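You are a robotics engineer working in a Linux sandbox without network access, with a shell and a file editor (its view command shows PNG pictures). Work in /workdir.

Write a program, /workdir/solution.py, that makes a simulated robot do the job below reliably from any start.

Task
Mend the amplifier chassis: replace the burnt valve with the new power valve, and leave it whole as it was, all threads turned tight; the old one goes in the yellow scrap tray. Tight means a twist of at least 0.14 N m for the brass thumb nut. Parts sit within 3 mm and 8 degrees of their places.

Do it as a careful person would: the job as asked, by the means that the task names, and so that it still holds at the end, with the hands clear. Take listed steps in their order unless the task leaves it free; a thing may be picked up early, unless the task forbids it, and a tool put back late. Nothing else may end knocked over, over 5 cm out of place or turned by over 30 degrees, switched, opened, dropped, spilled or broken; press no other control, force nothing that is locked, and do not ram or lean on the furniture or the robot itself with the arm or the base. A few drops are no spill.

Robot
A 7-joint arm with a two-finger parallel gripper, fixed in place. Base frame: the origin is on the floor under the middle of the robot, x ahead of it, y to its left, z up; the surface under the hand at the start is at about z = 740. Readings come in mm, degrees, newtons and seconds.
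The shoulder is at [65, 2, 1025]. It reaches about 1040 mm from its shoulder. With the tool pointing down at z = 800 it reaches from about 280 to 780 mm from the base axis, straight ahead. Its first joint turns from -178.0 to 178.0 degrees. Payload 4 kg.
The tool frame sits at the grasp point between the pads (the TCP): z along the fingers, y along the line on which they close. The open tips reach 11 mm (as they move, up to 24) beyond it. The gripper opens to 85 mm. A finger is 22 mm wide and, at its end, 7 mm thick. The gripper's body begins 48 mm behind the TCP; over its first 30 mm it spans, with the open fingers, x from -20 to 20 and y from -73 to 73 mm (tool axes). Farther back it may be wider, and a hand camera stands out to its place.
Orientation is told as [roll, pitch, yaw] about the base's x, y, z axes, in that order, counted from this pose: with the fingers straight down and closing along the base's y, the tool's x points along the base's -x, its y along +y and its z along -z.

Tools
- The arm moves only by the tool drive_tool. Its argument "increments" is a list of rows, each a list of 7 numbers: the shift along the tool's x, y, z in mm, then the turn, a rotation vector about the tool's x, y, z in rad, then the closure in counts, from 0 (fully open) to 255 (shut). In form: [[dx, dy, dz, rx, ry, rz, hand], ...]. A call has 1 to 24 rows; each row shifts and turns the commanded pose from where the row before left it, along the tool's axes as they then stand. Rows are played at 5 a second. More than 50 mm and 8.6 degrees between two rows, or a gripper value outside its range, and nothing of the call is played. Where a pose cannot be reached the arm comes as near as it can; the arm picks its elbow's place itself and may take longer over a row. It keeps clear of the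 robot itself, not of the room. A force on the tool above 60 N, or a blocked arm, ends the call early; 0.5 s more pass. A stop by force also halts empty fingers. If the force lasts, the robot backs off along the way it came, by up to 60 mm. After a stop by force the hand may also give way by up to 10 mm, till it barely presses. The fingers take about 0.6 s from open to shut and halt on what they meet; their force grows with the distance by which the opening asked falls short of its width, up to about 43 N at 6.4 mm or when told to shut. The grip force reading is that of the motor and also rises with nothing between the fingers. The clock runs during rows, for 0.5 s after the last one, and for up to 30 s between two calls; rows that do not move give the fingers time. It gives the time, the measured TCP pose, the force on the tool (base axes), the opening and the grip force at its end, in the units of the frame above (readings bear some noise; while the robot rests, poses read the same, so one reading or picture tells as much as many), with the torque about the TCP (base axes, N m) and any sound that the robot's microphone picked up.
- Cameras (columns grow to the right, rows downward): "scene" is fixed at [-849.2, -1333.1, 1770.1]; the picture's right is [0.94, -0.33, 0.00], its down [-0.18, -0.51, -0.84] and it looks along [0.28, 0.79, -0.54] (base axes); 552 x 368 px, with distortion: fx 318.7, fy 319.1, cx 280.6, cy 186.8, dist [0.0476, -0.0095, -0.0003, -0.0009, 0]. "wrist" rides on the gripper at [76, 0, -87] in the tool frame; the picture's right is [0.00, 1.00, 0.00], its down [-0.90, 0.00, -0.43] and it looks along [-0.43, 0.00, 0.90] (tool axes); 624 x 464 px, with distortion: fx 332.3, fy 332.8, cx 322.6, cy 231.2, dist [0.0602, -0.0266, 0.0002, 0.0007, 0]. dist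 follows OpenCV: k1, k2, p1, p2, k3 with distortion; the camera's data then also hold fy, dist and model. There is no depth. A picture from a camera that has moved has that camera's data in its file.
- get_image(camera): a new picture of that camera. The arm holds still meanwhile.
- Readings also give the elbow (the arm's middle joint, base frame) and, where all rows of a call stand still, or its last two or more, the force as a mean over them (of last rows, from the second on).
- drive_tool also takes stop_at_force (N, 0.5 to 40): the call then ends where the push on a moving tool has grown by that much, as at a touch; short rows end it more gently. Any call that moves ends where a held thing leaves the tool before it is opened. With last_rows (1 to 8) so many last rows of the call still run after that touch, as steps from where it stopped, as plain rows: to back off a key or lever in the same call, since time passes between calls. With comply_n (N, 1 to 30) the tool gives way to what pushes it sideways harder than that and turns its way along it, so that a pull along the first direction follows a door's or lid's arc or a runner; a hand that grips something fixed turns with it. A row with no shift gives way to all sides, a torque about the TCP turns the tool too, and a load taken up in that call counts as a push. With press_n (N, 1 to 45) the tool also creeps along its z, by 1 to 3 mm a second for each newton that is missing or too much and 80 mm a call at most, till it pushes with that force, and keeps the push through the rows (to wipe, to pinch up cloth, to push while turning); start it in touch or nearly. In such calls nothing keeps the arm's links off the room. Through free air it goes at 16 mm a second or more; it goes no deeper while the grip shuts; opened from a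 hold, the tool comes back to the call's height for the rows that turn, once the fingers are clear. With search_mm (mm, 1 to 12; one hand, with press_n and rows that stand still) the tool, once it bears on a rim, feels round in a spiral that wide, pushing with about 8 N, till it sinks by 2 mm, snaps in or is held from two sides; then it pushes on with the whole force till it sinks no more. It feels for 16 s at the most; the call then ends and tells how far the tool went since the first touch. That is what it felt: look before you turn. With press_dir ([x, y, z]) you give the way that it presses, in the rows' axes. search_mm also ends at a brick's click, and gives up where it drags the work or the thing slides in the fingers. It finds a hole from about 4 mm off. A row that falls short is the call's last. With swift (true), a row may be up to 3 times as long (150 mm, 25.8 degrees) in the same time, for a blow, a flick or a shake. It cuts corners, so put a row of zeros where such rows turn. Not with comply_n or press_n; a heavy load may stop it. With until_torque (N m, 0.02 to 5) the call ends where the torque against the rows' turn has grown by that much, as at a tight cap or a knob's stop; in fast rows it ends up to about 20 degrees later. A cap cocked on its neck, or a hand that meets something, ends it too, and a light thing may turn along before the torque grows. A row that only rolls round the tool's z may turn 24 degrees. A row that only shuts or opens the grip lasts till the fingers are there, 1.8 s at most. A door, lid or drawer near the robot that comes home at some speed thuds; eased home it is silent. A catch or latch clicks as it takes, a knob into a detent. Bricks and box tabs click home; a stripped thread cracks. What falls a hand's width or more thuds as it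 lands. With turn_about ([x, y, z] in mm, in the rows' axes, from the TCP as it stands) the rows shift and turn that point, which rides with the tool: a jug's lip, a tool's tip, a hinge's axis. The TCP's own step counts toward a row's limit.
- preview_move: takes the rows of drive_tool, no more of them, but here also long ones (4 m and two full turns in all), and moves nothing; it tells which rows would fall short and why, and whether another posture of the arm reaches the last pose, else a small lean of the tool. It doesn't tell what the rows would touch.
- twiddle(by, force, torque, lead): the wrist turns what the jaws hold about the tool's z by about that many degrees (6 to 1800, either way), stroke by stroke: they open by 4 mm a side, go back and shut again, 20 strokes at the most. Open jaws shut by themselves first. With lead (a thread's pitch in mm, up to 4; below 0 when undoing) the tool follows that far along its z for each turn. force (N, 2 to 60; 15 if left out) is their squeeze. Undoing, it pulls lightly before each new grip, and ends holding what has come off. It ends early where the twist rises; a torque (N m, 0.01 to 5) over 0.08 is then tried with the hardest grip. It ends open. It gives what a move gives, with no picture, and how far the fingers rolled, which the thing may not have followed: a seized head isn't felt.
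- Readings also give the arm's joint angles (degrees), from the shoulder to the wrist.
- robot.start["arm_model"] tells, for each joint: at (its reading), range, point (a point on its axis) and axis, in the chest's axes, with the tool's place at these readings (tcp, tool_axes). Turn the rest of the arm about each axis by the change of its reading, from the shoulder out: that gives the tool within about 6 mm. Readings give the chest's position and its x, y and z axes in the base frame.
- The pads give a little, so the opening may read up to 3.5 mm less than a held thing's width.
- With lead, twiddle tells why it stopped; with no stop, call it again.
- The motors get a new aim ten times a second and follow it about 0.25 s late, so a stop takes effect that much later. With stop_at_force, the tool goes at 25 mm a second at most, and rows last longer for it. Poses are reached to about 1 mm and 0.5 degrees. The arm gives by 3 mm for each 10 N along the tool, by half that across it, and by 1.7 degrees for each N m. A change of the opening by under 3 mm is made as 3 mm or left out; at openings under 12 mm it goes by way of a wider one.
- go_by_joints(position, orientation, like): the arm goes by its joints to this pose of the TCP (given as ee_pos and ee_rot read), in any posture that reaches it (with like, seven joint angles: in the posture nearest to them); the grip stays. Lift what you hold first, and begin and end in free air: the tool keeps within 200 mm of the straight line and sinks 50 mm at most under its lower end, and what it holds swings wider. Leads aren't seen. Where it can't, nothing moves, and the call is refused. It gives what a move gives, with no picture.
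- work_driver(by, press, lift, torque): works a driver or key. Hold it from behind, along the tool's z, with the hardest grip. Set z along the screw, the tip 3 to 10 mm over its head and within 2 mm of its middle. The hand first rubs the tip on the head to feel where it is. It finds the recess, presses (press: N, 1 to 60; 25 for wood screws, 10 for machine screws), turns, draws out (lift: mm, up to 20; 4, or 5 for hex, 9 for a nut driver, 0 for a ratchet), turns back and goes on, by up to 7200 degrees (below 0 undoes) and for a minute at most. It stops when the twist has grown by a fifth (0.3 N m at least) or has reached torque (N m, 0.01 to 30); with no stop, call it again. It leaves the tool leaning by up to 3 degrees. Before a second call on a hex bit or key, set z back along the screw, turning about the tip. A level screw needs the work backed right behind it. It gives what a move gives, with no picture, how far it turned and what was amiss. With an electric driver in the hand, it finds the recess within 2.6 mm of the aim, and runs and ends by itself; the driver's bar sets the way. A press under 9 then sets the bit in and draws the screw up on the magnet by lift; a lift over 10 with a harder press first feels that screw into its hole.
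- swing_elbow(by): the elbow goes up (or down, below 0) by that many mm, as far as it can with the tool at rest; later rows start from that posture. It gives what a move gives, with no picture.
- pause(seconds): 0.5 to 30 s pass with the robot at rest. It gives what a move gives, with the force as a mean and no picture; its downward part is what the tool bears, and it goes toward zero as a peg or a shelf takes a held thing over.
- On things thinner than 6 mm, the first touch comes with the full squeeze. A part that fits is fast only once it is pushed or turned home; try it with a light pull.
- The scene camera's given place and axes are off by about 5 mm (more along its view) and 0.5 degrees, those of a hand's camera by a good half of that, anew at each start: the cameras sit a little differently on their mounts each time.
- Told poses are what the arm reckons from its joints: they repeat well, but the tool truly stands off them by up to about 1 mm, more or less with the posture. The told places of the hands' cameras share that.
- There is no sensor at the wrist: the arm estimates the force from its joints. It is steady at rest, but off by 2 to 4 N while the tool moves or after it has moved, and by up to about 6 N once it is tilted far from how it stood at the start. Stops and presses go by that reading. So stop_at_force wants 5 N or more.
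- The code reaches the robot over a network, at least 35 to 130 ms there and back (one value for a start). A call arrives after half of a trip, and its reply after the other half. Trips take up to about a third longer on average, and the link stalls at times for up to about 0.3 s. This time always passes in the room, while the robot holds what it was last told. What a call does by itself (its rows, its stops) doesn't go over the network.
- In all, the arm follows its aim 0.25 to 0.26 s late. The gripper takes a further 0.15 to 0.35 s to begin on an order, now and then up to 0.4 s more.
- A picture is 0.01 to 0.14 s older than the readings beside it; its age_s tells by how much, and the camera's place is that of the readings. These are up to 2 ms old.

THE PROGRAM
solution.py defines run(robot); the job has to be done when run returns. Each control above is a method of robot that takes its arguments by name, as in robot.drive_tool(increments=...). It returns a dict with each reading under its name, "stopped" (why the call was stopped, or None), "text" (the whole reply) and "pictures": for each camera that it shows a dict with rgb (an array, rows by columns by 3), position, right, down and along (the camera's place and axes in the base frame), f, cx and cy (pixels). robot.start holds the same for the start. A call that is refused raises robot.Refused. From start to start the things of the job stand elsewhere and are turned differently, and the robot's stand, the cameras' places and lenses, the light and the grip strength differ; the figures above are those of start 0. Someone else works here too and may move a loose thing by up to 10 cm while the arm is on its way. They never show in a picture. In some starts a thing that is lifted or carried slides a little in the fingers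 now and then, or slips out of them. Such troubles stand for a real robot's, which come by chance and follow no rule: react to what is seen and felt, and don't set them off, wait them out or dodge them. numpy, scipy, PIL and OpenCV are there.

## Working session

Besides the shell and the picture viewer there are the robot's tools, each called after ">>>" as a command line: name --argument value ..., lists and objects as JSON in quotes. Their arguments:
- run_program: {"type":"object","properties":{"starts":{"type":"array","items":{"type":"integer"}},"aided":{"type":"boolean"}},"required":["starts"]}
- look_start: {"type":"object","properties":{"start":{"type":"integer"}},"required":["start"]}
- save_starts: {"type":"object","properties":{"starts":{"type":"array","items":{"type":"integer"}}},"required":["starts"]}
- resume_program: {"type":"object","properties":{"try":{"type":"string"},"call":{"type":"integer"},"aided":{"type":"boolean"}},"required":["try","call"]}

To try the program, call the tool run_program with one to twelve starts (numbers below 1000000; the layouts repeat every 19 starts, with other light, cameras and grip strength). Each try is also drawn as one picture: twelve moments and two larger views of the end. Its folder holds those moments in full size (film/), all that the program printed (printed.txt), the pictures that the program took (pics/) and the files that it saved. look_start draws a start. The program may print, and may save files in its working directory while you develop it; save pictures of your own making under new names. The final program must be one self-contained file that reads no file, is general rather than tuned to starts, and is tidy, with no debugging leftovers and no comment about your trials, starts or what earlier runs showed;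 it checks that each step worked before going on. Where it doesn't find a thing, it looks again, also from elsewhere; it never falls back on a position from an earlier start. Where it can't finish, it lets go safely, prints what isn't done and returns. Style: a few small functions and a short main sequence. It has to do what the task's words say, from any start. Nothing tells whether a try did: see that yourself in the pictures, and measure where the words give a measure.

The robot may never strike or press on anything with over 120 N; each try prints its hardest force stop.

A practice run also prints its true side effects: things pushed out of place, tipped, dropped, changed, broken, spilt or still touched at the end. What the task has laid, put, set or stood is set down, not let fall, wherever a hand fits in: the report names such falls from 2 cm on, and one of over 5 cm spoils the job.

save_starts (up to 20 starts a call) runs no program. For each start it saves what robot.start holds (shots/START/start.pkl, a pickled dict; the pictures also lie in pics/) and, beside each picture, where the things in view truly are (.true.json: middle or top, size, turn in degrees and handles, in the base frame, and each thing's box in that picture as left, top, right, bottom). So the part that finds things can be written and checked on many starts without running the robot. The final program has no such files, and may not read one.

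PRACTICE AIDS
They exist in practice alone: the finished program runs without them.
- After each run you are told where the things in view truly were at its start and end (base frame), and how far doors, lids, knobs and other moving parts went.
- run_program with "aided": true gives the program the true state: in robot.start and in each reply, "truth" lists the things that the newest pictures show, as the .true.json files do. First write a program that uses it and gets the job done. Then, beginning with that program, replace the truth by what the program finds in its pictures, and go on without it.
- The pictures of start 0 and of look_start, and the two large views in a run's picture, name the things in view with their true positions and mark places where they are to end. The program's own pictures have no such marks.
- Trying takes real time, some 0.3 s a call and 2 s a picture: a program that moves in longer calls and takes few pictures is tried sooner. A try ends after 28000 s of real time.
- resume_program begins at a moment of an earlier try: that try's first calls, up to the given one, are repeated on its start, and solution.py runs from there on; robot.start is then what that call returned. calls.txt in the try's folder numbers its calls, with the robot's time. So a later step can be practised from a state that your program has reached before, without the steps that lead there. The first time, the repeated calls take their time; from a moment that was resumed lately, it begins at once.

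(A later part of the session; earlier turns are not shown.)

```bash
cd /workdir && cat src/30_view.py src/40_arm.py
```

```text
# ---------------------------------------------------------------- pictures

class View:
    """A picture of the hand camera, corrected for its mounting error and blank where the blinds hide the bench."""

    def __init__(self, picture, mount, blinds):
        self.rgb = cv2.GaussianBlur(picture["rgb"].astype(np.float32), (0, 0), 0.7)
        self.told = shift(*picture["position"])
        self.told[:3, :3] = Rotation.from_matrix(
            np.c_[picture["right"], picture["down"], picture["along"]]).as_matrix()
        self.focal = np.array([picture["f"], picture.get("fy", picture["f"])])
        self.centre = np.array([picture["cx"], picture["cy"]])
        self.lens = picture.get("dist", np.zeros(5))
        self.camera = self.told @ twist(mount)
        hidden = np.zeros(self.rgb.shape[:2], np.uint8)
        for points in blinds:
            cv2.fillConvexPoly(hidden, cv2.convexHull(np.int32(np.round(self.pixels(points)))), 1)
        self.rgb[cv2.dilate(hidden, np.ones((5, 5))) > 0] = np.nan

    def pixels(self, points, camera=None):
        local = place(inv(self.camera if camera is None else camera), points)
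        xy = np.clip(local[..., :2] / np.maximum(local[..., 2:], 1.0), -1.6, 1.6)
        x, y = xy[..., 0], xy[..., 1]
        k1, k2, p1, p2, k3 = self.lens
        r2 = x * x + y * y
        bent = xy * (1 + r2 * (k1 + r2 * (k2 + r2 * k3)))[..., None]
        bent += np.stack([2 * p1 * x * y + p2 * (r2 + 2 * x * x), p1 * (r2 + 2 * y * y) + 2 * p2 * x * y], -1)
        return bent * self.focal + self.centre

    def at_pixels(self, pixels):
        """The colours at a 2-D array of pixels; NaN outside the picture and where it is blank."""
        return cv2.remap(self.rgb, np.float32(pixels), None, cv2.INTER_LINEAR,
                         borderMode=cv2.BORDER_CONSTANT, borderValue=(np.nan,) * 3)

    def colours(self, points):
        return self.at_pixels(self.pixels(points))


def nearest_edges(view, curves, reach):
    """For each piece of the curves: the strongest edge within reach pixels, its normal and its strength."""
    a = view.pixels(np.vstack([curve[:-1] for curve in curves]))
    b = view.pixels(np.vstack([curve[1:] for curve in curves]))
    normal = (b - a)[:, ::-1] * (1, -1) / (norm(b - a, axis=1, keepdims=True) + 1e-9)
    steps = np.arange(-reach - 0.75, reach + 0.76, 0.25)
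    profile = np.mean([view.at_pixels((a + (b - a) * part)[:, None] + steps[:, None] * normal[:, None])
                       for part in (0.2, 0.5, 0.8)], axis=0)
    profile = np.sqrt(profile + 4)
    slope = np.nan_to_num(norm(profile[:, 4:] - profile[:, :-4], axis=2))
    peak = (slope[:, 1:-1] >= slope[:, :-2]) & (slope[:, 1:-1] > slope[:, 2:])
    steps, slope = steps[3:-3], slope[:, 1:-1] * peak
    best = np.argmax(slope * np.exp(-0.5 * (steps / reach) ** 2), axis=1)
    seen = np.isfinite(profile).all(axis=(1, 2))
    return (a + b) / 2 + steps[best, None] * normal, normal, np.where(seen, slope[np.arange(len(best)), best], np.nan)


def middles(curves):
    return np.vstack([(curve[:-1] + curve[1:]) / 2 for curve in curves])


def fit_edges(views, outline, numbers):
    """Adjust the numbers of outline(numbers, view) to the edges seen; also gives the share of it that is matched."""
    for reach in (12, 8, 5, 3, 2, 1.5)[numbers.any() * 2:]:
        edges = [nearest_edges(view, outline(numbers, view), reach) for view in views]

        def misses(trial):
            across = [np.sum((view.pixels(middles(outline(trial, view))) - spot) * normal, axis=1)
                      * np.sqrt(np.clip(np.nan_to_num(strength) / 0.8, 0, 1))
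                      for view, (spot, normal, strength) in zip(views, edges)]
            return np.r_[reach / 2 * np.arctan(np.concatenate(across) * 2 / reach), trial]

        numbers = least_squares(misses, numbers, max_nfev=8).x
    strength = np.concatenate([nearest_edges(view, outline(numbers, view), 1)[2] for view in views])
    return numbers, np.sum(strength > 0.25) / max(np.isfinite(strength).sum(), 0.4 * len(strength))


def fit_pose(views, outline, guess, leeway):
    """Refine a thing's pose within a leeway of shifts and turns in its own frame (0: fixed); also gives the match."""
    axes = np.diag(leeway)[np.flatnonzero(leeway)]

    def curves(numbers, view):
        pose = guess @ twist(numbers @ axes)
        return [place(pose, curve) for curve in outline(place(inv(pose), view.camera[:3, 3]))]

    best, most = guess, 0
    for start in [np.zeros(len(axes)), *(0.6 * np.eye(len(axes))), *(-0.6 * np.eye(len(axes)))]:
        numbers, quality = fit_edges(views, curves, start)
        if quality > most + 0.03:
            best, most = guess @ twist(numbers @ axes), quality
        if most > 0.85:
            break
    return best, most


def grid(half, pitch):
    axis = np.arange(-(half // pitch), half // pitch + 1) * float(pitch)
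    return np.meshgrid(axis, axis)


def contrast(values, spread, full):
    """How far each value lies over those around it, from -1 to 1; 0 where nothing is seen."""
    seen = np.isfinite(values)
    mean = (cv2.GaussianBlur(np.nan_to_num(values), (0, 0), spread)
            / (cv2.GaussianBlur(np.float32(seen), (0, 0), spread) + 1e-6))
    return np.nan_to_num(np.clip((values - mean) / full, -1, 1))


def band(x, y, half_x, half_y, inner, outer):
    """1 where a point lies between two distances from the border of a rectangle (inside is below 0)."""
    out = np.maximum(np.abs(x) - half_x, np.abs(y) - half_y)
    return 1.0 * ((out >= inner) & (out < outer))


def ring(x, y, inner, outer):
    return 1.0 * ((np.hypot(x, y) >= inner) & (np.hypot(x, y) < outer))


@dataclass
class Kind:
    """How a thing looks from above: its outline, and colour features with where they are high or low around it."""
    name: str
    outline: object
    cues: list
    size: float
    pitch: float
    yaws: range
    distance: float
    least: float
    quality: float = 0.5
    leeway: tuple = (10, 10, 0, 0, 0, 5)

    def search(self, view, plane, half):
        """The matches on a level plane, within half of its origin, as (score, pose) from the best one down."""
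        x, y = grid(half + self.size, self.pitch)
        colours = np.log(view.colours(place(plane, np.dstack([x, y, 0 * x]))) + 8).transpose(2, 0, 1)
        features = [np.float32(feature(*colours)) for feature, _ in self.cues]
        u, v = grid(self.size, self.pitch)
        best, best_yaw = np.full(x.shape, -1.0), np.zeros(x.shape)
        for yaw in self.yaws:
            c, s = np.cos(np.radians(yaw)), np.sin(np.radians(yaw))
            score = np.min([correlate(feature, weights(c * u + s * v, c * v - s * u))
                            for feature, (_, weights) in zip(features, self.cues)], axis=0)
            best_yaw[score > best] = yaw
            best = np.maximum(best, score)
        best[np.maximum(np.abs(x), np.abs(y)) > half] = -1
        while True:
            at = np.unravel_index(np.argmax(best), best.shape)
            yield best[at], plane @ flat(x[at], y[at], best_yaw[at])
            best[np.hypot(x - x[at], y - y[at]) < max(self.size / 5, 15)] = -1

    def sight(self, view, guess, half, plausible=lambda pose: True):
        """The thing's pose within half of the guess and level with it, or None."""
        matches = takewhile(lambda match: match[0] > self.least, self.search(view, guess, half))
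        best, most = None, 0
        for score, pose in islice((match for match in matches if plausible(match[1])), 4):
            pose = facing(pose, yaw_of(guess)) if self.yaws.stop == 180 else pose
            pose, quality = fit_pose([view], self.outline, pose, self.leeway)
            pose[2, 3] = guess[2, 3]
            if quality > self.quality and score + quality > most:
                best, most = pose, score + quality
        return best


def correlate(feature, weights):
    weights = np.where(weights > 0, weights / weights.clip(0).sum(), weights / (-weights).clip(0).sum()) / 2
    return cv2.filter2D(feature, -1, np.float32(weights), borderType=cv2.BORDER_CONSTANT)


def warm(r, g, b):
    return contrast(np.minimum(r - b, 0.5) + 0.3 * g.clip(4.2), 6, 0.1)


def yellow(r, g, b):
    return contrast(2 * g - b - 0.5 * r, 10, 0.25)


def red(r, g, b):
    return contrast(r - g, 12, 0.15)


def brown(r, g, b):
    return np.nan_to_num(np.clip(np.minimum((r - g - 0.1) / 0.05, (r - 2 * g + b + 0.04) / 0.04), -1, 1), nan=-1)


def dark(r, g, b):
    disc = cv2.getStructuringElement(cv2.MORPH_ELLIPSE, (21, 21))
    spots = cv2.morphologyEx(cv2.medianBlur(np.nan_to_num(g), 3), cv2.MORPH_BLACKHAT, disc)
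    return np.clip(spots / 0.3 - 0.5, 0, 2) * np.nan_to_num(np.clip((0.5 - r + b) / 0.2, 0, 1))


BOARD = Kind("board", lambda eye: rectangle(0, 0, 0, 602, 292, 30),
             [(warm, lambda x, y: band(x, y, 301, 146, 0, 30) - band(x, y, 301, 146, -30, 0))],
             385, 6, range(0, 180, 2), 560, 0.4, leeway=(10, 10, 6, 0, 0, 5))
CHASSIS = Kind("chassis", chassis_outline,
               [(warm, lambda x, y: (band(x, y - 30, 130, 70, -12, 0) - band(x, y - 30, 130, 70, 3, 15)) * (y < 40)),
                (lambda r, g, b: contrast(r + g - b, 12, 0.3),
                 lambda x, y: band(x, y - 15, 120, 15, -15, 0) - band(np.abs(x) - 92, y - 72, 28, 18, -18, 0))],
               190, 3, range(0, 360, 3), 330, 0.2, 0.65, (10, 10, 5, 0, 0, 5))
BLOCK = Kind("block", block_outline, [(warm, lambda x, y: band(x, y, 26, 26, -8, 0) - band(x, y, 26, 26, 2, 8))],
             50, 2, range(-10, 11, 2), 220, 0.3)
TRAY = Kind("tray", lambda eye: rectangle(0, 0, 0, 130, 100),
            [(yellow, lambda x, y: band(x, y, 65, 50, -12, 0) - band(x, y, 65, 50, 3, 18))],
            110, 3, range(0, 180, 3), 300, 0.4)
GUARD = Kind("guard", guard_outline, [(red, lambda x, y: band(x, y, 84, 23, -9, 0) - band(x, y, 84, 23, 2, 12))],
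             104, 2, range(0, 180, 2), 250, 0.35)
NUT = Kind("nut", nut_outline, [(yellow, lambda x, y: ring(x, y, 4, 10.5) - ring(x, y, 12.5, 18))],
           20, 1, range(1), 180, 0.3, leeway=(5, 5, 0, 0, 0, 0))
SOCKET = Kind("socket", socket_outline,
              [(lambda r, g, b: contrast(g, 10, 0.3), lambda x, y: ring(x, y, 5.5, 15) - ring(x, y, 0, 3.5))],
              16, 0.5, range(1), 180, 0.3, leeway=(5, 5, 0, 0, 0, 0))
SPARE = Kind("new valve", lying_outline,
             [(brown, lambda x, y: band(x + 21, y, 10, 15, -12, 0) - band(x - 10, y, 18, 10, -12, 0)
               - band(x + 21, y, 10, 15, 3, 9) * (np.abs(y) > 15)),
              (dark, lambda x, y: ring(x - 32, y, 0, 13) * (x > 33) - ring(x - 32, y, 17, 24) * (x > 28)
               - band(x - 14, y, 11, 8, -12, 0))],
             60, 1.5, range(0, 360, 4), 220, 0.25, 0.65)
BURNT = Kind("burnt valve", partial(lying_outline, burnt=True),
             [(red, lambda x, y: band(x - 10, y, 18, 10, -12, 0) - band(x - 10, y, 18, 14, 3, 12) * (np.abs(y) > 15)),
              (lambda r, g, b: contrast(b, 8, 0.4),
               lambda x, y: ring(x - 32, y, 0, 12) * (x > 34) - ring(x - 32, y, 17, 24) - band(x - 14, y, 11, 8, -12, 0))],
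             60, 1.5, range(0, 360, 4), 220, 0.25, 0.6)


def with_stripe(view, valve):
    """The upright valve's pose turned so that its white stripe points along -y; None if the stripe is not in sight."""
    eye = bearing(place(inv(valve), view.camera[:3, 3]))
    angles = eye + np.arange(-90.0, 91.0)
    around = 15.4 * np.c_[np.cos(np.radians(angles)), np.sin(np.radians(angles)), 0 * angles]
    blue = np.median(view.colours(place(valve, [around + (0, 0, z) for z in range(4, 17)]))[..., 2], axis=0)
    blue = np.nan_to_num(blue, nan=255)
    ratio = (blue[14:-14] + 8) / (np.maximum(blue[:-28], blue[28:]) + 8)
    at = np.argmax(ratio)
    if not 1.6 < ratio[at] or np.isnan(view.colours(place(valve, [[around[at + 14] + (0, 0, 10)]]))).any():
        return None
    window = slice(at, at + 29)
    weights = np.clip(blue[window] - (blue[at + 14] + max(blue[at], blue[at + 28])) / 2, 0, None)
    return valve @ turn("z", np.average(angles[window], weights=weights) + 90)


# ---------------------------------------------------------------- moving the arm

def hand(yaw, tilt=0.0):
    """The hand with its camera looking along yaw; a tilt above 0 leans it so that the camera comes up."""
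    return turn("z", yaw) @ turn("y", tilt) @ DOWN


def raised(pose, by):
    return shift(z=by) @ pose


def outward(pose):
    return bearing(pose[:3, 3] - SHOULDER)


def viewpoint(target, distance, yaw, slant):
    """The tool pose that shows the target a little above the picture's middle, clear of the fingers."""
    return shift(*target) @ hand(yaw, -slant) @ inv(CAMERA @ turn("y", 8) @ shift(z=distance))


def unlike(a, b):
    """How far two postures differ, leaving out turns of two joints in line that cancel."""
    d = a - b
    return max(abs(d[0] - d[2]), abs(d[0]) / 3, abs(d[1]), abs(d[4] + d[6]), abs(d[4]) / 2, abs(d[5]))


def higher(q):
    """Two postures that lead up from this one: the shoulder raised, then the hand upright high over the bench."""
    roll = np.clip(q[6] + q[4] * np.cos(np.radians(q[5])), -165, 165)
    return [q - (0, 14, 0, 0, 0, 0, 0), np.array([outward(tool_pose(q)), 15, 0, 75, 0, 90, roll])]


class Arm:
    """The robot, what it holds, and moves that keep clear of the things on the bench."""

    def __init__(self, robot, bench):
        self.robot, self.state, self.bench = robot, robot.start, bench
        self.aim, self.opening = self.pose, self.width
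        self.mount = np.zeros(6)
        self.load = self.held = None

    @property
    def pose(self):
        pose = shift(*self.state["ee_pos"])
        pose[:3, :3] = Rotation.from_euler("xyz", self.state["ee_rot"], degrees=True).as_matrix()
        return pose @ DOWN

    @property
    def width(self):
        return self.state["gripper_width"]

    @property
    def joints(self):
        return np.array(self.state["joint angles"])

    @property
    def carried(self):
        return self.pose @ self.held

    def carrying(self, pose):
        """The tool pose that brings the load to this pose."""
        return pose @ inv(self.held)

    def note(self, reply):
        self.state = reply
        far, turned = gap(self.aim, self.pose)
        stopped = reply["stopped"] or ""
        if stopped or far > 8 or turned > 4:
            self.aim = self.pose
        if self.load and ("left the tool" in stopped or self.width < 10):
            name, self.load = self.load, None
            self.bench[name] = fallen(name, self.carried)
            raise Failed(f"the {name} slipped out of the fingers")
        return stopped

    def row(self, step=np.eye(4), opening=None):
        turned = Rotation.from_matrix(step[:3, :3]).as_rotvec()
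        opening = min(self.opening if opening is None else opening, OPEN)
        return [*step[:3, 3].tolist(), *turned.tolist(), round(255 * (1 - opening / OPEN))]

    def move(self, pose, step=35, **options):
        """Go in a straight line; tells why it stopped early, if it did."""
        way = steps_between(self.aim, pose, step)
        for part in (way[i:i + 25] for i in range(0, len(way) - 1, 24)):
            rows, self.aim = [self.row(inv(a) @ b) for a, b in zip(part, part[1:])], part[-1]
            stopped = self.note(self.robot.drive_tool(increments=rows, **options))
            if stopped:
                return stopped
        return ""

    def settle(self, pose):
        """Go to a near pose in free air exactly: a move by joints leaves no error from earlier rows."""
        self.move(pose, 15)
        self.by_joints(pose, self.joints, 0)

    def press(self, force, **options):
        """Push straight down with that force, then rest where the push has led."""
        down = (-self.pose[2, :3]).tolist()
        self.note(self.robot.drive_tool(increments=[self.row()] * 8, press_n=force, press_dir=down, **options))
        self.by_joints(self.pose, self.joints, 0)

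    def spin(self, sense):
        """Turn a nut by one swing of the wrist (sense 1 tightens, -1 undoes), following its thread."""
        roll, lead = turn("z", sense * SWING / 10), shift(z=sense * PITCH * SWING / 360)
        rows = [self.row(step, 0) for step in [np.eye(4)] + [roll] * 10]
        rows += [self.row(step) for step in [np.eye(4), lead] + [inv(roll)] * 10]
        self.aim = self.aim @ lead
        if self.note(self.robot.drive_tool(increments=rows)):
            raise Failed("the hand was stopped while it turned a nut")

    def twiddle(self, by, **options):
        stopped = self.note(self.robot.twiddle(by=by, lead=PITCH * np.sign(by).item(), force=25, **options))
        self.aim = self.pose
        return stopped

    def grip(self, opening):
        self.opening = opening
        self.note(self.robot.drive_tool(increments=[self.row()] * 2))

    def hold(self, name, pose):
        self.bench.pop(name, None)
        self.load, self.held = name, inv(self.pose) @ pose

    def release(self):
        """Open a little and leave the load where it is."""
        self.bench[self.load], self.load = self.carried, None
        self.grip(self.width + 9)
        self.draw_back()

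    def draw_back(self):
        self.move(self.aim @ BACK, 15)

    def look(self, past_load=False):
        """Take a picture, with the fingers blanked out, and the load too if that is not to be seen."""
        picture = self.robot.get_image(camera="wrist")["pictures"]["wrist"]
        blinds = [list(product(*zip(low, high))) for low, high in finger_boxes(self.width)]
        blinds += self.load_points() if past_load else []
        return View(picture, self.mount, [place(self.pose, points) for points in blinds])

    def load_points(self):
        return [place(self.held, POINTS[kind_of(self.load)])] if self.load else []

    def points(self):
        return np.vstack([hand_points(round(self.width)), *self.load_points()])

    def is_free(self, poses, points, room, but=None):
        solids = self.bench.solids(but)
        return all(clearance(pose, points, solids) >= room for pose in poses)

    def room(self, pose):
        return clearance(pose, self.points(), self.bench.solids())

    def rise(self, pose):
        return max(0, CLEAR_HEIGHT - place(pose, self.points())[:, 2].min())

    def gate(self, pose):
        """The pose over everything from which this one is reached in a straight line; None if there is none."""
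        points, room, rise = self.points(), min(8, self.room(pose) - 0.5), self.rise(pose)
        inward = unit((SHOULDER - pose[:3, 3]) * (1, 1, 0))
        for back in (0, 40, 80, 130, 180, 240):
            gate = raised(shift(*back * inward) @ pose, rise)
            way = steps_between(gate, pose, 20)
            if np.isfinite(posture(way)[0]) and self.is_free(way, points, room):
                return gate
        return None

    def effort(self, tool, kind):
        """How hard it is to bring the fingers, open for a kind of thing, to this pose; inf if it can't be done."""
        way, fingers, things = [tool @ BACK, tool], hand_points(OPENING[kind]), self.bench.solids()[1:]
        strain = posture(way)[0]
        return strain if np.isfinite(strain) and all(clearance(pose, fingers, things) > 4 for pose in way) else np.inf

    def choose(self, options, room, but=None):
        """Of the options (cost, tool poses in turn), the poses of the cheapest that is in reach and leaves room."""
        ranked = []
        for cost, poses in options:
            strain, q = posture(poses)
            if np.isfinite(cost + strain):
                ranked.append((cost + strain + np.abs(q[0] - self.joints).max() / 200, len(ranked), poses))
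        bare, things = hand_points(round(self.width) + (9 if self.load else 0)), self.bench.solids(but)[1:]
        best, least = None, np.inf
        for cost, _, poses in sorted(ranked):
            if cost < least and self.is_free(poses[::-1], bare, 0.1, but):
                way = poses[:1] + [pose for a, b in zip(poses, poses[1:]) for pose in steps_between(a, b, 12)[1:]]
                near = min(clearance(pose, bare, things) for pose in way)
                cost += 0.6 * max(0, 6 - near)
                if cost < least and min(near, self.room(poses[0])) >= room and self.gate(poses[0]) is not None:
                    best, least = poses, cost
        return best

    def goes_straight(self, pose, q):
        """Whether a straight move to the pose is free and leaves the arm near the posture q; big turns swing the elbow."""
        way = steps_between(self.pose, pose)
        strain, angles = posture(way)
        return (np.isfinite(strain) and gap(self.pose, pose)[1] < 55
                and max(unlike(angles[0], self.joints), unlike(angles[-1], q)) < 45
                and self.is_free(way, self.points(), min(8, self.room(way[0]) - 1, self.room(pose) - 1)))

    def travel(self, *poses):
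        """Go to the first pose, over everything if need be, in a posture that also serves for the others."""
        pose = poses[0]
        if not self.goes_straight(pose, posture(poses)[1][0]):
            enter = self.gate(pose)
            if enter is None:
                raise Failed("there is no way to the next pose")
            self.go_up()
            q = posture([enter, *poses])[1][0]
            if self.goes_straight(enter, q):
                self.move(enter)
            if gap(self.pose, enter)[0] > 5 or gap(self.pose, enter)[1] > 3:
                self.swing(enter, q)
        if max(gap(self.pose, pose)) > 1.5:
            self.move(pose)
        if gap(self.pose, pose)[0] > 6 or gap(self.pose, pose)[1] > 4:
            raise Failed("the arm fell short of its pose")

    def go_up(self):
        gate = self.gate(self.pose)
        if self.rise(self.pose) > 3:
            self.move(raised(self.pose, self.rise(self.pose)) if gate is None else gate)

    def swing(self, pose, q):
        """Go by the joints, by way of higher postures if the direct way is too low or is refused."""
        for detour in range(3):
            stops = [self.joints, *higher(self.joints)[:detour], *higher(q)[:detour][::-1], q]
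            way = [tool_pose(angles) for a, b in zip(stops, stops[1:]) for angles in np.linspace(a, b, 16)]
            if (self.is_free(way, self.points(), min(14, self.room(way[0]) - 1))
                    and all(self.by_joints(tool_pose(angles), angles) for angles in stops[1:-1])
                    and self.by_joints(pose, q)):
                return
        raise Failed("there is no way to the next pose")

    def by_joints(self, pose, q, splits=2):
        angles = Rotation.from_matrix((pose @ DOWN)[:3, :3]).as_euler("xyz", degrees=True)
        try:
            reply = self.robot.go_by_joints(position=pose[:3, 3].tolist(), orientation=angles.tolist(), like=q.tolist())
        except self.robot.Refused:
            half = (self.joints + q) / 2
            return splits > 0 and self.by_joints(tool_pose(half), half, splits - 1) and self.by_joints(pose, q, splits - 1)
        self.aim = pose
        self.note(reply)
        return True

    def view_of(self, target, distance, slant=0, yaw=None):
        """Look at a point from about that far, that much off the vertical, and along that yaw if one is given."""
        poses = self.choose([(abs(off - slant) / 8 + 3 * abs(scale - 1) + (yaw is not None and abs(wrap(along - yaw)) / 20),
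                              [viewpoint(target, distance * scale, along, off)])
                             for along, off, scale in product(range(0, 360, 15), range(-20, 51, 10), (0.85, 1, 1.25))], 15)
        if poses is None:
            raise Failed("there is no place to look from")
        self.travel(*poses)
        return self.look(past_load=True)
```

```bash
cd /workdir && cat src/50_find.py src/60_handle.py
```

```text
# ---------------------------------------------------------------- finding things

def find(arm, kind, guess, plausible=lambda pose: True):
    """Look for a thing around a guess: from above, then from farther off and from other sides."""
    for scale, slant, side in ((1, 0, None), (1.6, 0, 90), (1.6, 15, -90), (2, 15, 180)):
        view = arm.view_of(guess[:3, 3], scale * kind.distance, slant, side and outward(guess) + side)
        pose = kind.sight(view, guess, 120 * scale ** 1.5, plausible)
        if pose is not None and (scale > 1 or gap(pose, guess)[0] > kind.distance / 5):
            pose = kind.sight(arm.view_of(pose[:3, 3], kind.distance), pose, 30, plausible)
        if pose is not None:
            return pose
    raise Failed(f"the {kind.name} was not found")


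def find_board(arm):
    """Look around for the grey board; gives a view of it."""
    view, first = arm.look(), outward(arm.pose)
    for side in sorted(range(-120, 121, 40), key=lambda side: abs(side - first)):
        for _ in range(3):
            score, guess = next(BOARD.search(view, shift(z=MAT), 850))
            if score < 0.25:
                break
            view = arm.view_of(guess[:3, 3], BOARD.distance)
            board = BOARD.sight(view, guess, 60)
            if board is not None:
                arm.bench["board"] = facing(board, outward(board) - 90)
                return view
        view = arm.view_of(place(flat(*SHOULDER[:2], side), (550, 0, MAT)), BOARD.distance)
    raise Failed("the board was not found")


def find_chassis(arm):
    """Find the chassis again, in case it has been moved with all that is on it."""
    bench = arm.bench
    old, new = bench["chassis"], find(arm, CHASSIS, bench["chassis"])
    if gap(old, new)[0] > 3 or gap(old, new)[1] > 1.5:
        bench.update({name: new @ inv(old) @ pose for name, pose in bench.items() if is_mounted(pose)})


def find_loose(arm, name):
    """Find a thing that lies on or beside the board."""
    bench, kind = arm.bench, next(kind for kind in (NUT, GUARD, SPARE, BURNT, TRAY) if name.endswith(kind.name))
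    lying = LYING if kind_of(name) == "valve" else np.eye(4)
    last = bench[name] @ inv(lying)
    guess = flat(*last[:2, 3], yaw_of(last), MAT + RESTING[kind_of(name)])

    def plausible(pose):
        x, y, _ = place(inv(bench["board"]), pose[:3, 3])
        return abs(x) < 380 and -230 < y < 175 and clearance(pose, [(0, 0, -4)], bench.solids(name)[1:]) > 0

    bench[name] = find(arm, kind, guess, plausible) @ lying


def sight(view, name, pose, held=False):
    """The exact pose of a thing that should be at about this one."""
    if kind_of(name) == "nut":
        seen = NUT.sight(view, pose, 10)
    else:
        if kind_of(name) == "guard":
            outline, leeway = guard_outline, (3, 1, 2, 1, 1, 1) if held else (5, 5, 0, 0, 0, 3)
        else:
            outline = partial(valve_outline, burnt=name == "burnt valve")
            leeway = (2, 2, 3, 1.5, 1.5, 0) if held else (3, 3, 0, 0, 0, 0) if is_upright(pose) else (0, 2, 2, 2, 0, 0)
        seen, quality = fit_pose([view], outline, pose, leeway)
        seen = seen if quality > 0.5 else None
    if seen is None:
        raise Failed(f"the {name} is not where it should be")
    return seen


def calibrate(arm):
    """Work out the camera's mounting error and the chassis' exact pose from views of the two nuts."""
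    bench = arm.bench
    near = min((bench.on_chassis(x, NUT_TOP) for x in STUDS.values()), key=lambda pose: norm(pose[:2, 3]))
    views = [arm.view_of(bench.on_chassis(0, NUT_TOP)[:3, 3], GUARD.distance)]
    for side, height in ((60, 140), (60, 55), (-60, 55), (-120, 110)):
        arm.travel(shift(*near[:3, 3]) @ shift(z=height) @ hand(outward(near) + side))
        views.append(arm.look())
    seen = [(view, x, NUT.sight(view, bench.on_chassis(x, NUT_TOP), 18)) for view in views for x in STUDS.values()]
    seen = [(view, x, view.pixels(nut[:3, 3])) for view, x, nut in seen if nut is not None]

    def misses(numbers):
        chassis = bench.on_chassis(0, NUT_TOP) @ flat(*numbers[6:])
        return np.concatenate([view.pixels(place(chassis, (x, 0, 0)), view.told @ twist(numbers[:6])) - pixel
                               for view, x, pixel in seen] + [numbers[:3] / 6, numbers[3:6] / 0.6])

    fit = least_squares(misses, np.zeros(9), loss="soft_l1")
    if len(seen) < 5 or len({x for _, x, _ in seen}) < 2 or np.median(np.abs(fit.fun)) > 1:
        raise Failed("the nuts were not seen well enough")
    arm.mount, bench["chassis"] = fit.x[:6], bench["chassis"] @ flat(*fit.x[6:])


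def survey(arm):
    """Find board, chassis, tray and block."""
    bench = arm.bench
    bench.clear()
    view = find_board(arm)
    _, guess = next(GUARD.search(view, raised(bench["board"], GUARD_TOP - MAT), 300))
    bench["chassis"] = find(arm, CHASSIS, raised(guess, PLATE - GUARD_TOP))
    bench["guard"] = bench.on_chassis(0, GUARD_TOP)
    calibrate(arm)
    bench["guard"] = bench.on_chassis(0, GUARD_TOP)
    bench.update({name: bench.on_chassis(x, NUT_TOP) for name, x in STUDS.items()})
    bench["good valve"], bench["burnt valve"] = (bench.on_chassis(x, SOCKET_TOP) for x in (-SOCKET_X, SOCKET_X))
    _, bench["tray"] = next(TRAY.search(view, raised(bench["board"], RESTING["tray"]), 380))
    bench["block"] = bench["new valve"] = bench["board"] @ BLOCK_ON_BOARD


def find_standing_spare(arm):
    """Whether the new valve stands in its block; if so, note which way its stripe points."""
    bench = arm.bench
    block, stripe = bench["block"], yaw_of(bench["new valve"]) + 90
    yaws = sorted(outward(block) + np.array([15, 115, -115]), key=lambda yaw: abs(wrap(yaw - stripe)))
    for yaw in yaws:
        view = arm.view_of(place(block, (0, 0, 25)), 180, 40, yaw)
        score, seen = next(BLOCK.search(view, block, 20))
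        try:
            valve = sight(view, "new valve", seen if score > BLOCK.least else block)
        except Failed:
            if yaw == yaws[0]:
                return False
            continue
        striped = with_stripe(view, valve)
        bench["new valve"] = flat(*valve[:2, 3], outward(block) + 90, BLOCK_TOP) if striped is None else striped
        if striped is not None:
            break
    return True


def find_spare(arm):
    """Find the new valve, standing in its block or lying."""
    bench = arm.bench
    if not (is_upright(bench["new valve"]) and find_standing_spare(arm)):
        find_loose(arm, "new valve")


def tell_valves_apart(arm):
    """The burnt valve is the one with a milky instead of a black dome."""
    bench, names = arm.bench, ("burnt valve", "good valve")
    dome = np.array([circle(0, 0, 64.2 + 11.9 * np.cos(a), 13.7 * np.sin(a), 12) for a in (0.2, 0.4, 0.6, 0.8)])
    for slant in (0, 20, 30):
        view = arm.view_of(bench.on_chassis(0, GUARD_TOP)[:3, 3], 200, slant)
        shades = [np.median(view.colours(place(bench[name], dome)).min(axis=2)) + 10 for name in names]
        if max(shades) > 1.8 * min(shades):
            bench["good valve"], bench["burnt valve"] = (bench[names[i]] for i in np.argsort(shades))
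            return
    raise Failed("neither valve looks burnt")


# ---------------------------------------------------------------- taking and setting down

def valve_grasp(along, side, lean, depth):
    """The hand on a valve: that far up, the camera that far round from the stripe, leaning off the valve's axis."""
    return shift(z=along) @ hand(90 + side, -lean) @ shift(z=-depth)


def plan_grasp(arm, name, grasps):
    """Open the fingers for a thing; gives the way to the best of the grasps (cost, tool pose in its frame), or None."""
    thing = arm.bench[name]
    arm.grip(OPENING[kind_of(name)])
    return arm.choose([(cost, [thing @ grasp @ BACK, thing @ grasp]) for cost, grasp in grasps], 1.5, name)


def reach_for(arm, name, grasps):
    """Bring the open fingers round a thing, after a last look at it."""
    thing, poses = arm.bench[name], plan_grasp(arm, name, grasps)
    if poses is None:
        raise Failed(f"the {name} is out of reach")
    arm.travel(*poses)
    arm.bench[name] = sight(arm.look(), name, thing)
    pose = arm.bench[name] @ inv(thing) @ poses[1]
    arm.settle(between(pose, pose @ BACK, 0.7))
    if arm.move(pose, 5, stop_at_force=10) and gap(arm.pose, pose)[0] > 3:
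        arm.draw_back()
        raise Failed(f"the fingers met something on their way to the {name}")


def take(arm, name, grasps):
    """Grip a thing and lift it straight off its place."""
    reach_for(arm, name, grasps)
    opened = arm.opening
    arm.grip(0)
    if abs(arm.width - WIDTH[kind_of(name)]) > 3.5:
        arm.grip(opened)
        arm.draw_back()
        raise Failed(f"the {name} is not between the fingers")
    arm.hold(name, arm.bench[name])
    lift(arm)


def lift(arm):
    if arm.move(raised(arm.aim, 25), 4):
        raise Failed(f"the {arm.load} does not come free")


def check_load(arm):
    """Measure how the load sits in the fingers now; gives the view."""
    view = arm.look()
    arm.hold(arm.load, sight(view, arm.load, arm.carried, held=True))
    return view


def hover(arm, places, height=40, room=0.5):
    """Carry the load to that height over the best of the places (cost, pose); gives that place."""
    tools = [(cost, arm.carrying(pose)) for cost, pose in places]
    poses = arm.choose([(cost, [raised(tool, height), tool, tool @ BACK]) for cost, tool in tools], room)
    if poses is None:
        raise Failed(f"no place for the {arm.load} is in reach")
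    arm.travel(*poses)
    return poses[1] @ arm.held


def height_over(arm, seat):
    return arm.carried[2, 3] - seat[2, 3]


def put_down(arm, places):
    """Set the load down on the best of the places."""
    seat = hover(arm, places, 30, 4.5)
    for _ in range(3):
        arm.move(arm.carrying(raised(seat, -5)), 4, stop_at_force=7)
        if height_over(arm, seat) < 6:
            break
    else:
        if height_over(arm, seat) > 15:
            raise Failed(f"something is in the way of the {arm.load}")
    arm.release()


def touch_down(arm, seat, start):
    """Lower the load from a height over its seat until it touches."""
    arm.settle(arm.carrying(raised(seat, start)))
    arm.move(arm.carrying(raised(seat, -3)), 2, stop_at_force=7)


def lower(arm, seat, start, enough):
    """Lower the load onto its seat, feeling for the way in if it stops short; tells if it is in."""
    touch_down(arm, seat, start)
    if height_over(arm, seat) > enough:
        arm.press(10, search_mm=3)
    return height_over(arm, seat) <= enough


def laid(arm, spot):
    """The held valve's pose when it lies at a level pose with the hand on top of it."""
    return spot @ LYING @ turn("z", 180 - bearing(-inv(arm.held)[:2, 2]))


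def free_spots(arm, kind):
    """Level poses (cost, pose) on the board where a thing of that kind lies free and can be taken again."""
    bench = arm.bench
    points, solids = place(LYING, POINTS[kind]) if kind == "valve" else POINTS[kind], bench.solids()[1:]
    grasp = LYING @ valve_grasp(50, -90, 45, 15) if kind == "valve" else shift(z=GRIP_HEIGHT[kind]) @ hand(0)
    for y, x, yaw in product(range(-110, 111, 20), range(-280, 281, 20), range(0, 360, 30)):
        spot = flat(x, y, yaw, RESTING[kind])
        inside = np.min((305, 150) - np.abs(place(spot, points)[:, :2]))
        spot = bench["board"] @ spot
        room = min(inside, clearance(spot, points, solids)) if inside > 10 else 0
        if room > 10:
            cost = max(0, norm(spot[:2, 3] - SHOULDER[:2]) - 550) / 50 + (40 - room) / 10
            yield cost + arm.effort(spot @ grasp, kind), spot


def park(arm):
    """Set the load down on a free part of the board; a nut so that it leaves the best place to the guard."""
    kind = kind_of(arm.load)
    spots = [(cost, laid(arm, spot) if kind == "valve" else spot) for cost, spot in free_spots(arm, kind)]
    if kind == "nut" and is_mounted(arm.bench["guard"]):
        for _, kept in sorted(free_spots(arm, "guard"), key=lambda option: option[0])[:1]:
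            spots = [(cost - min(20, clearance(spot, POINTS[kind], guard_solids(kept))), spot) for cost, spot in spots]
    put_down(arm, spots)
```

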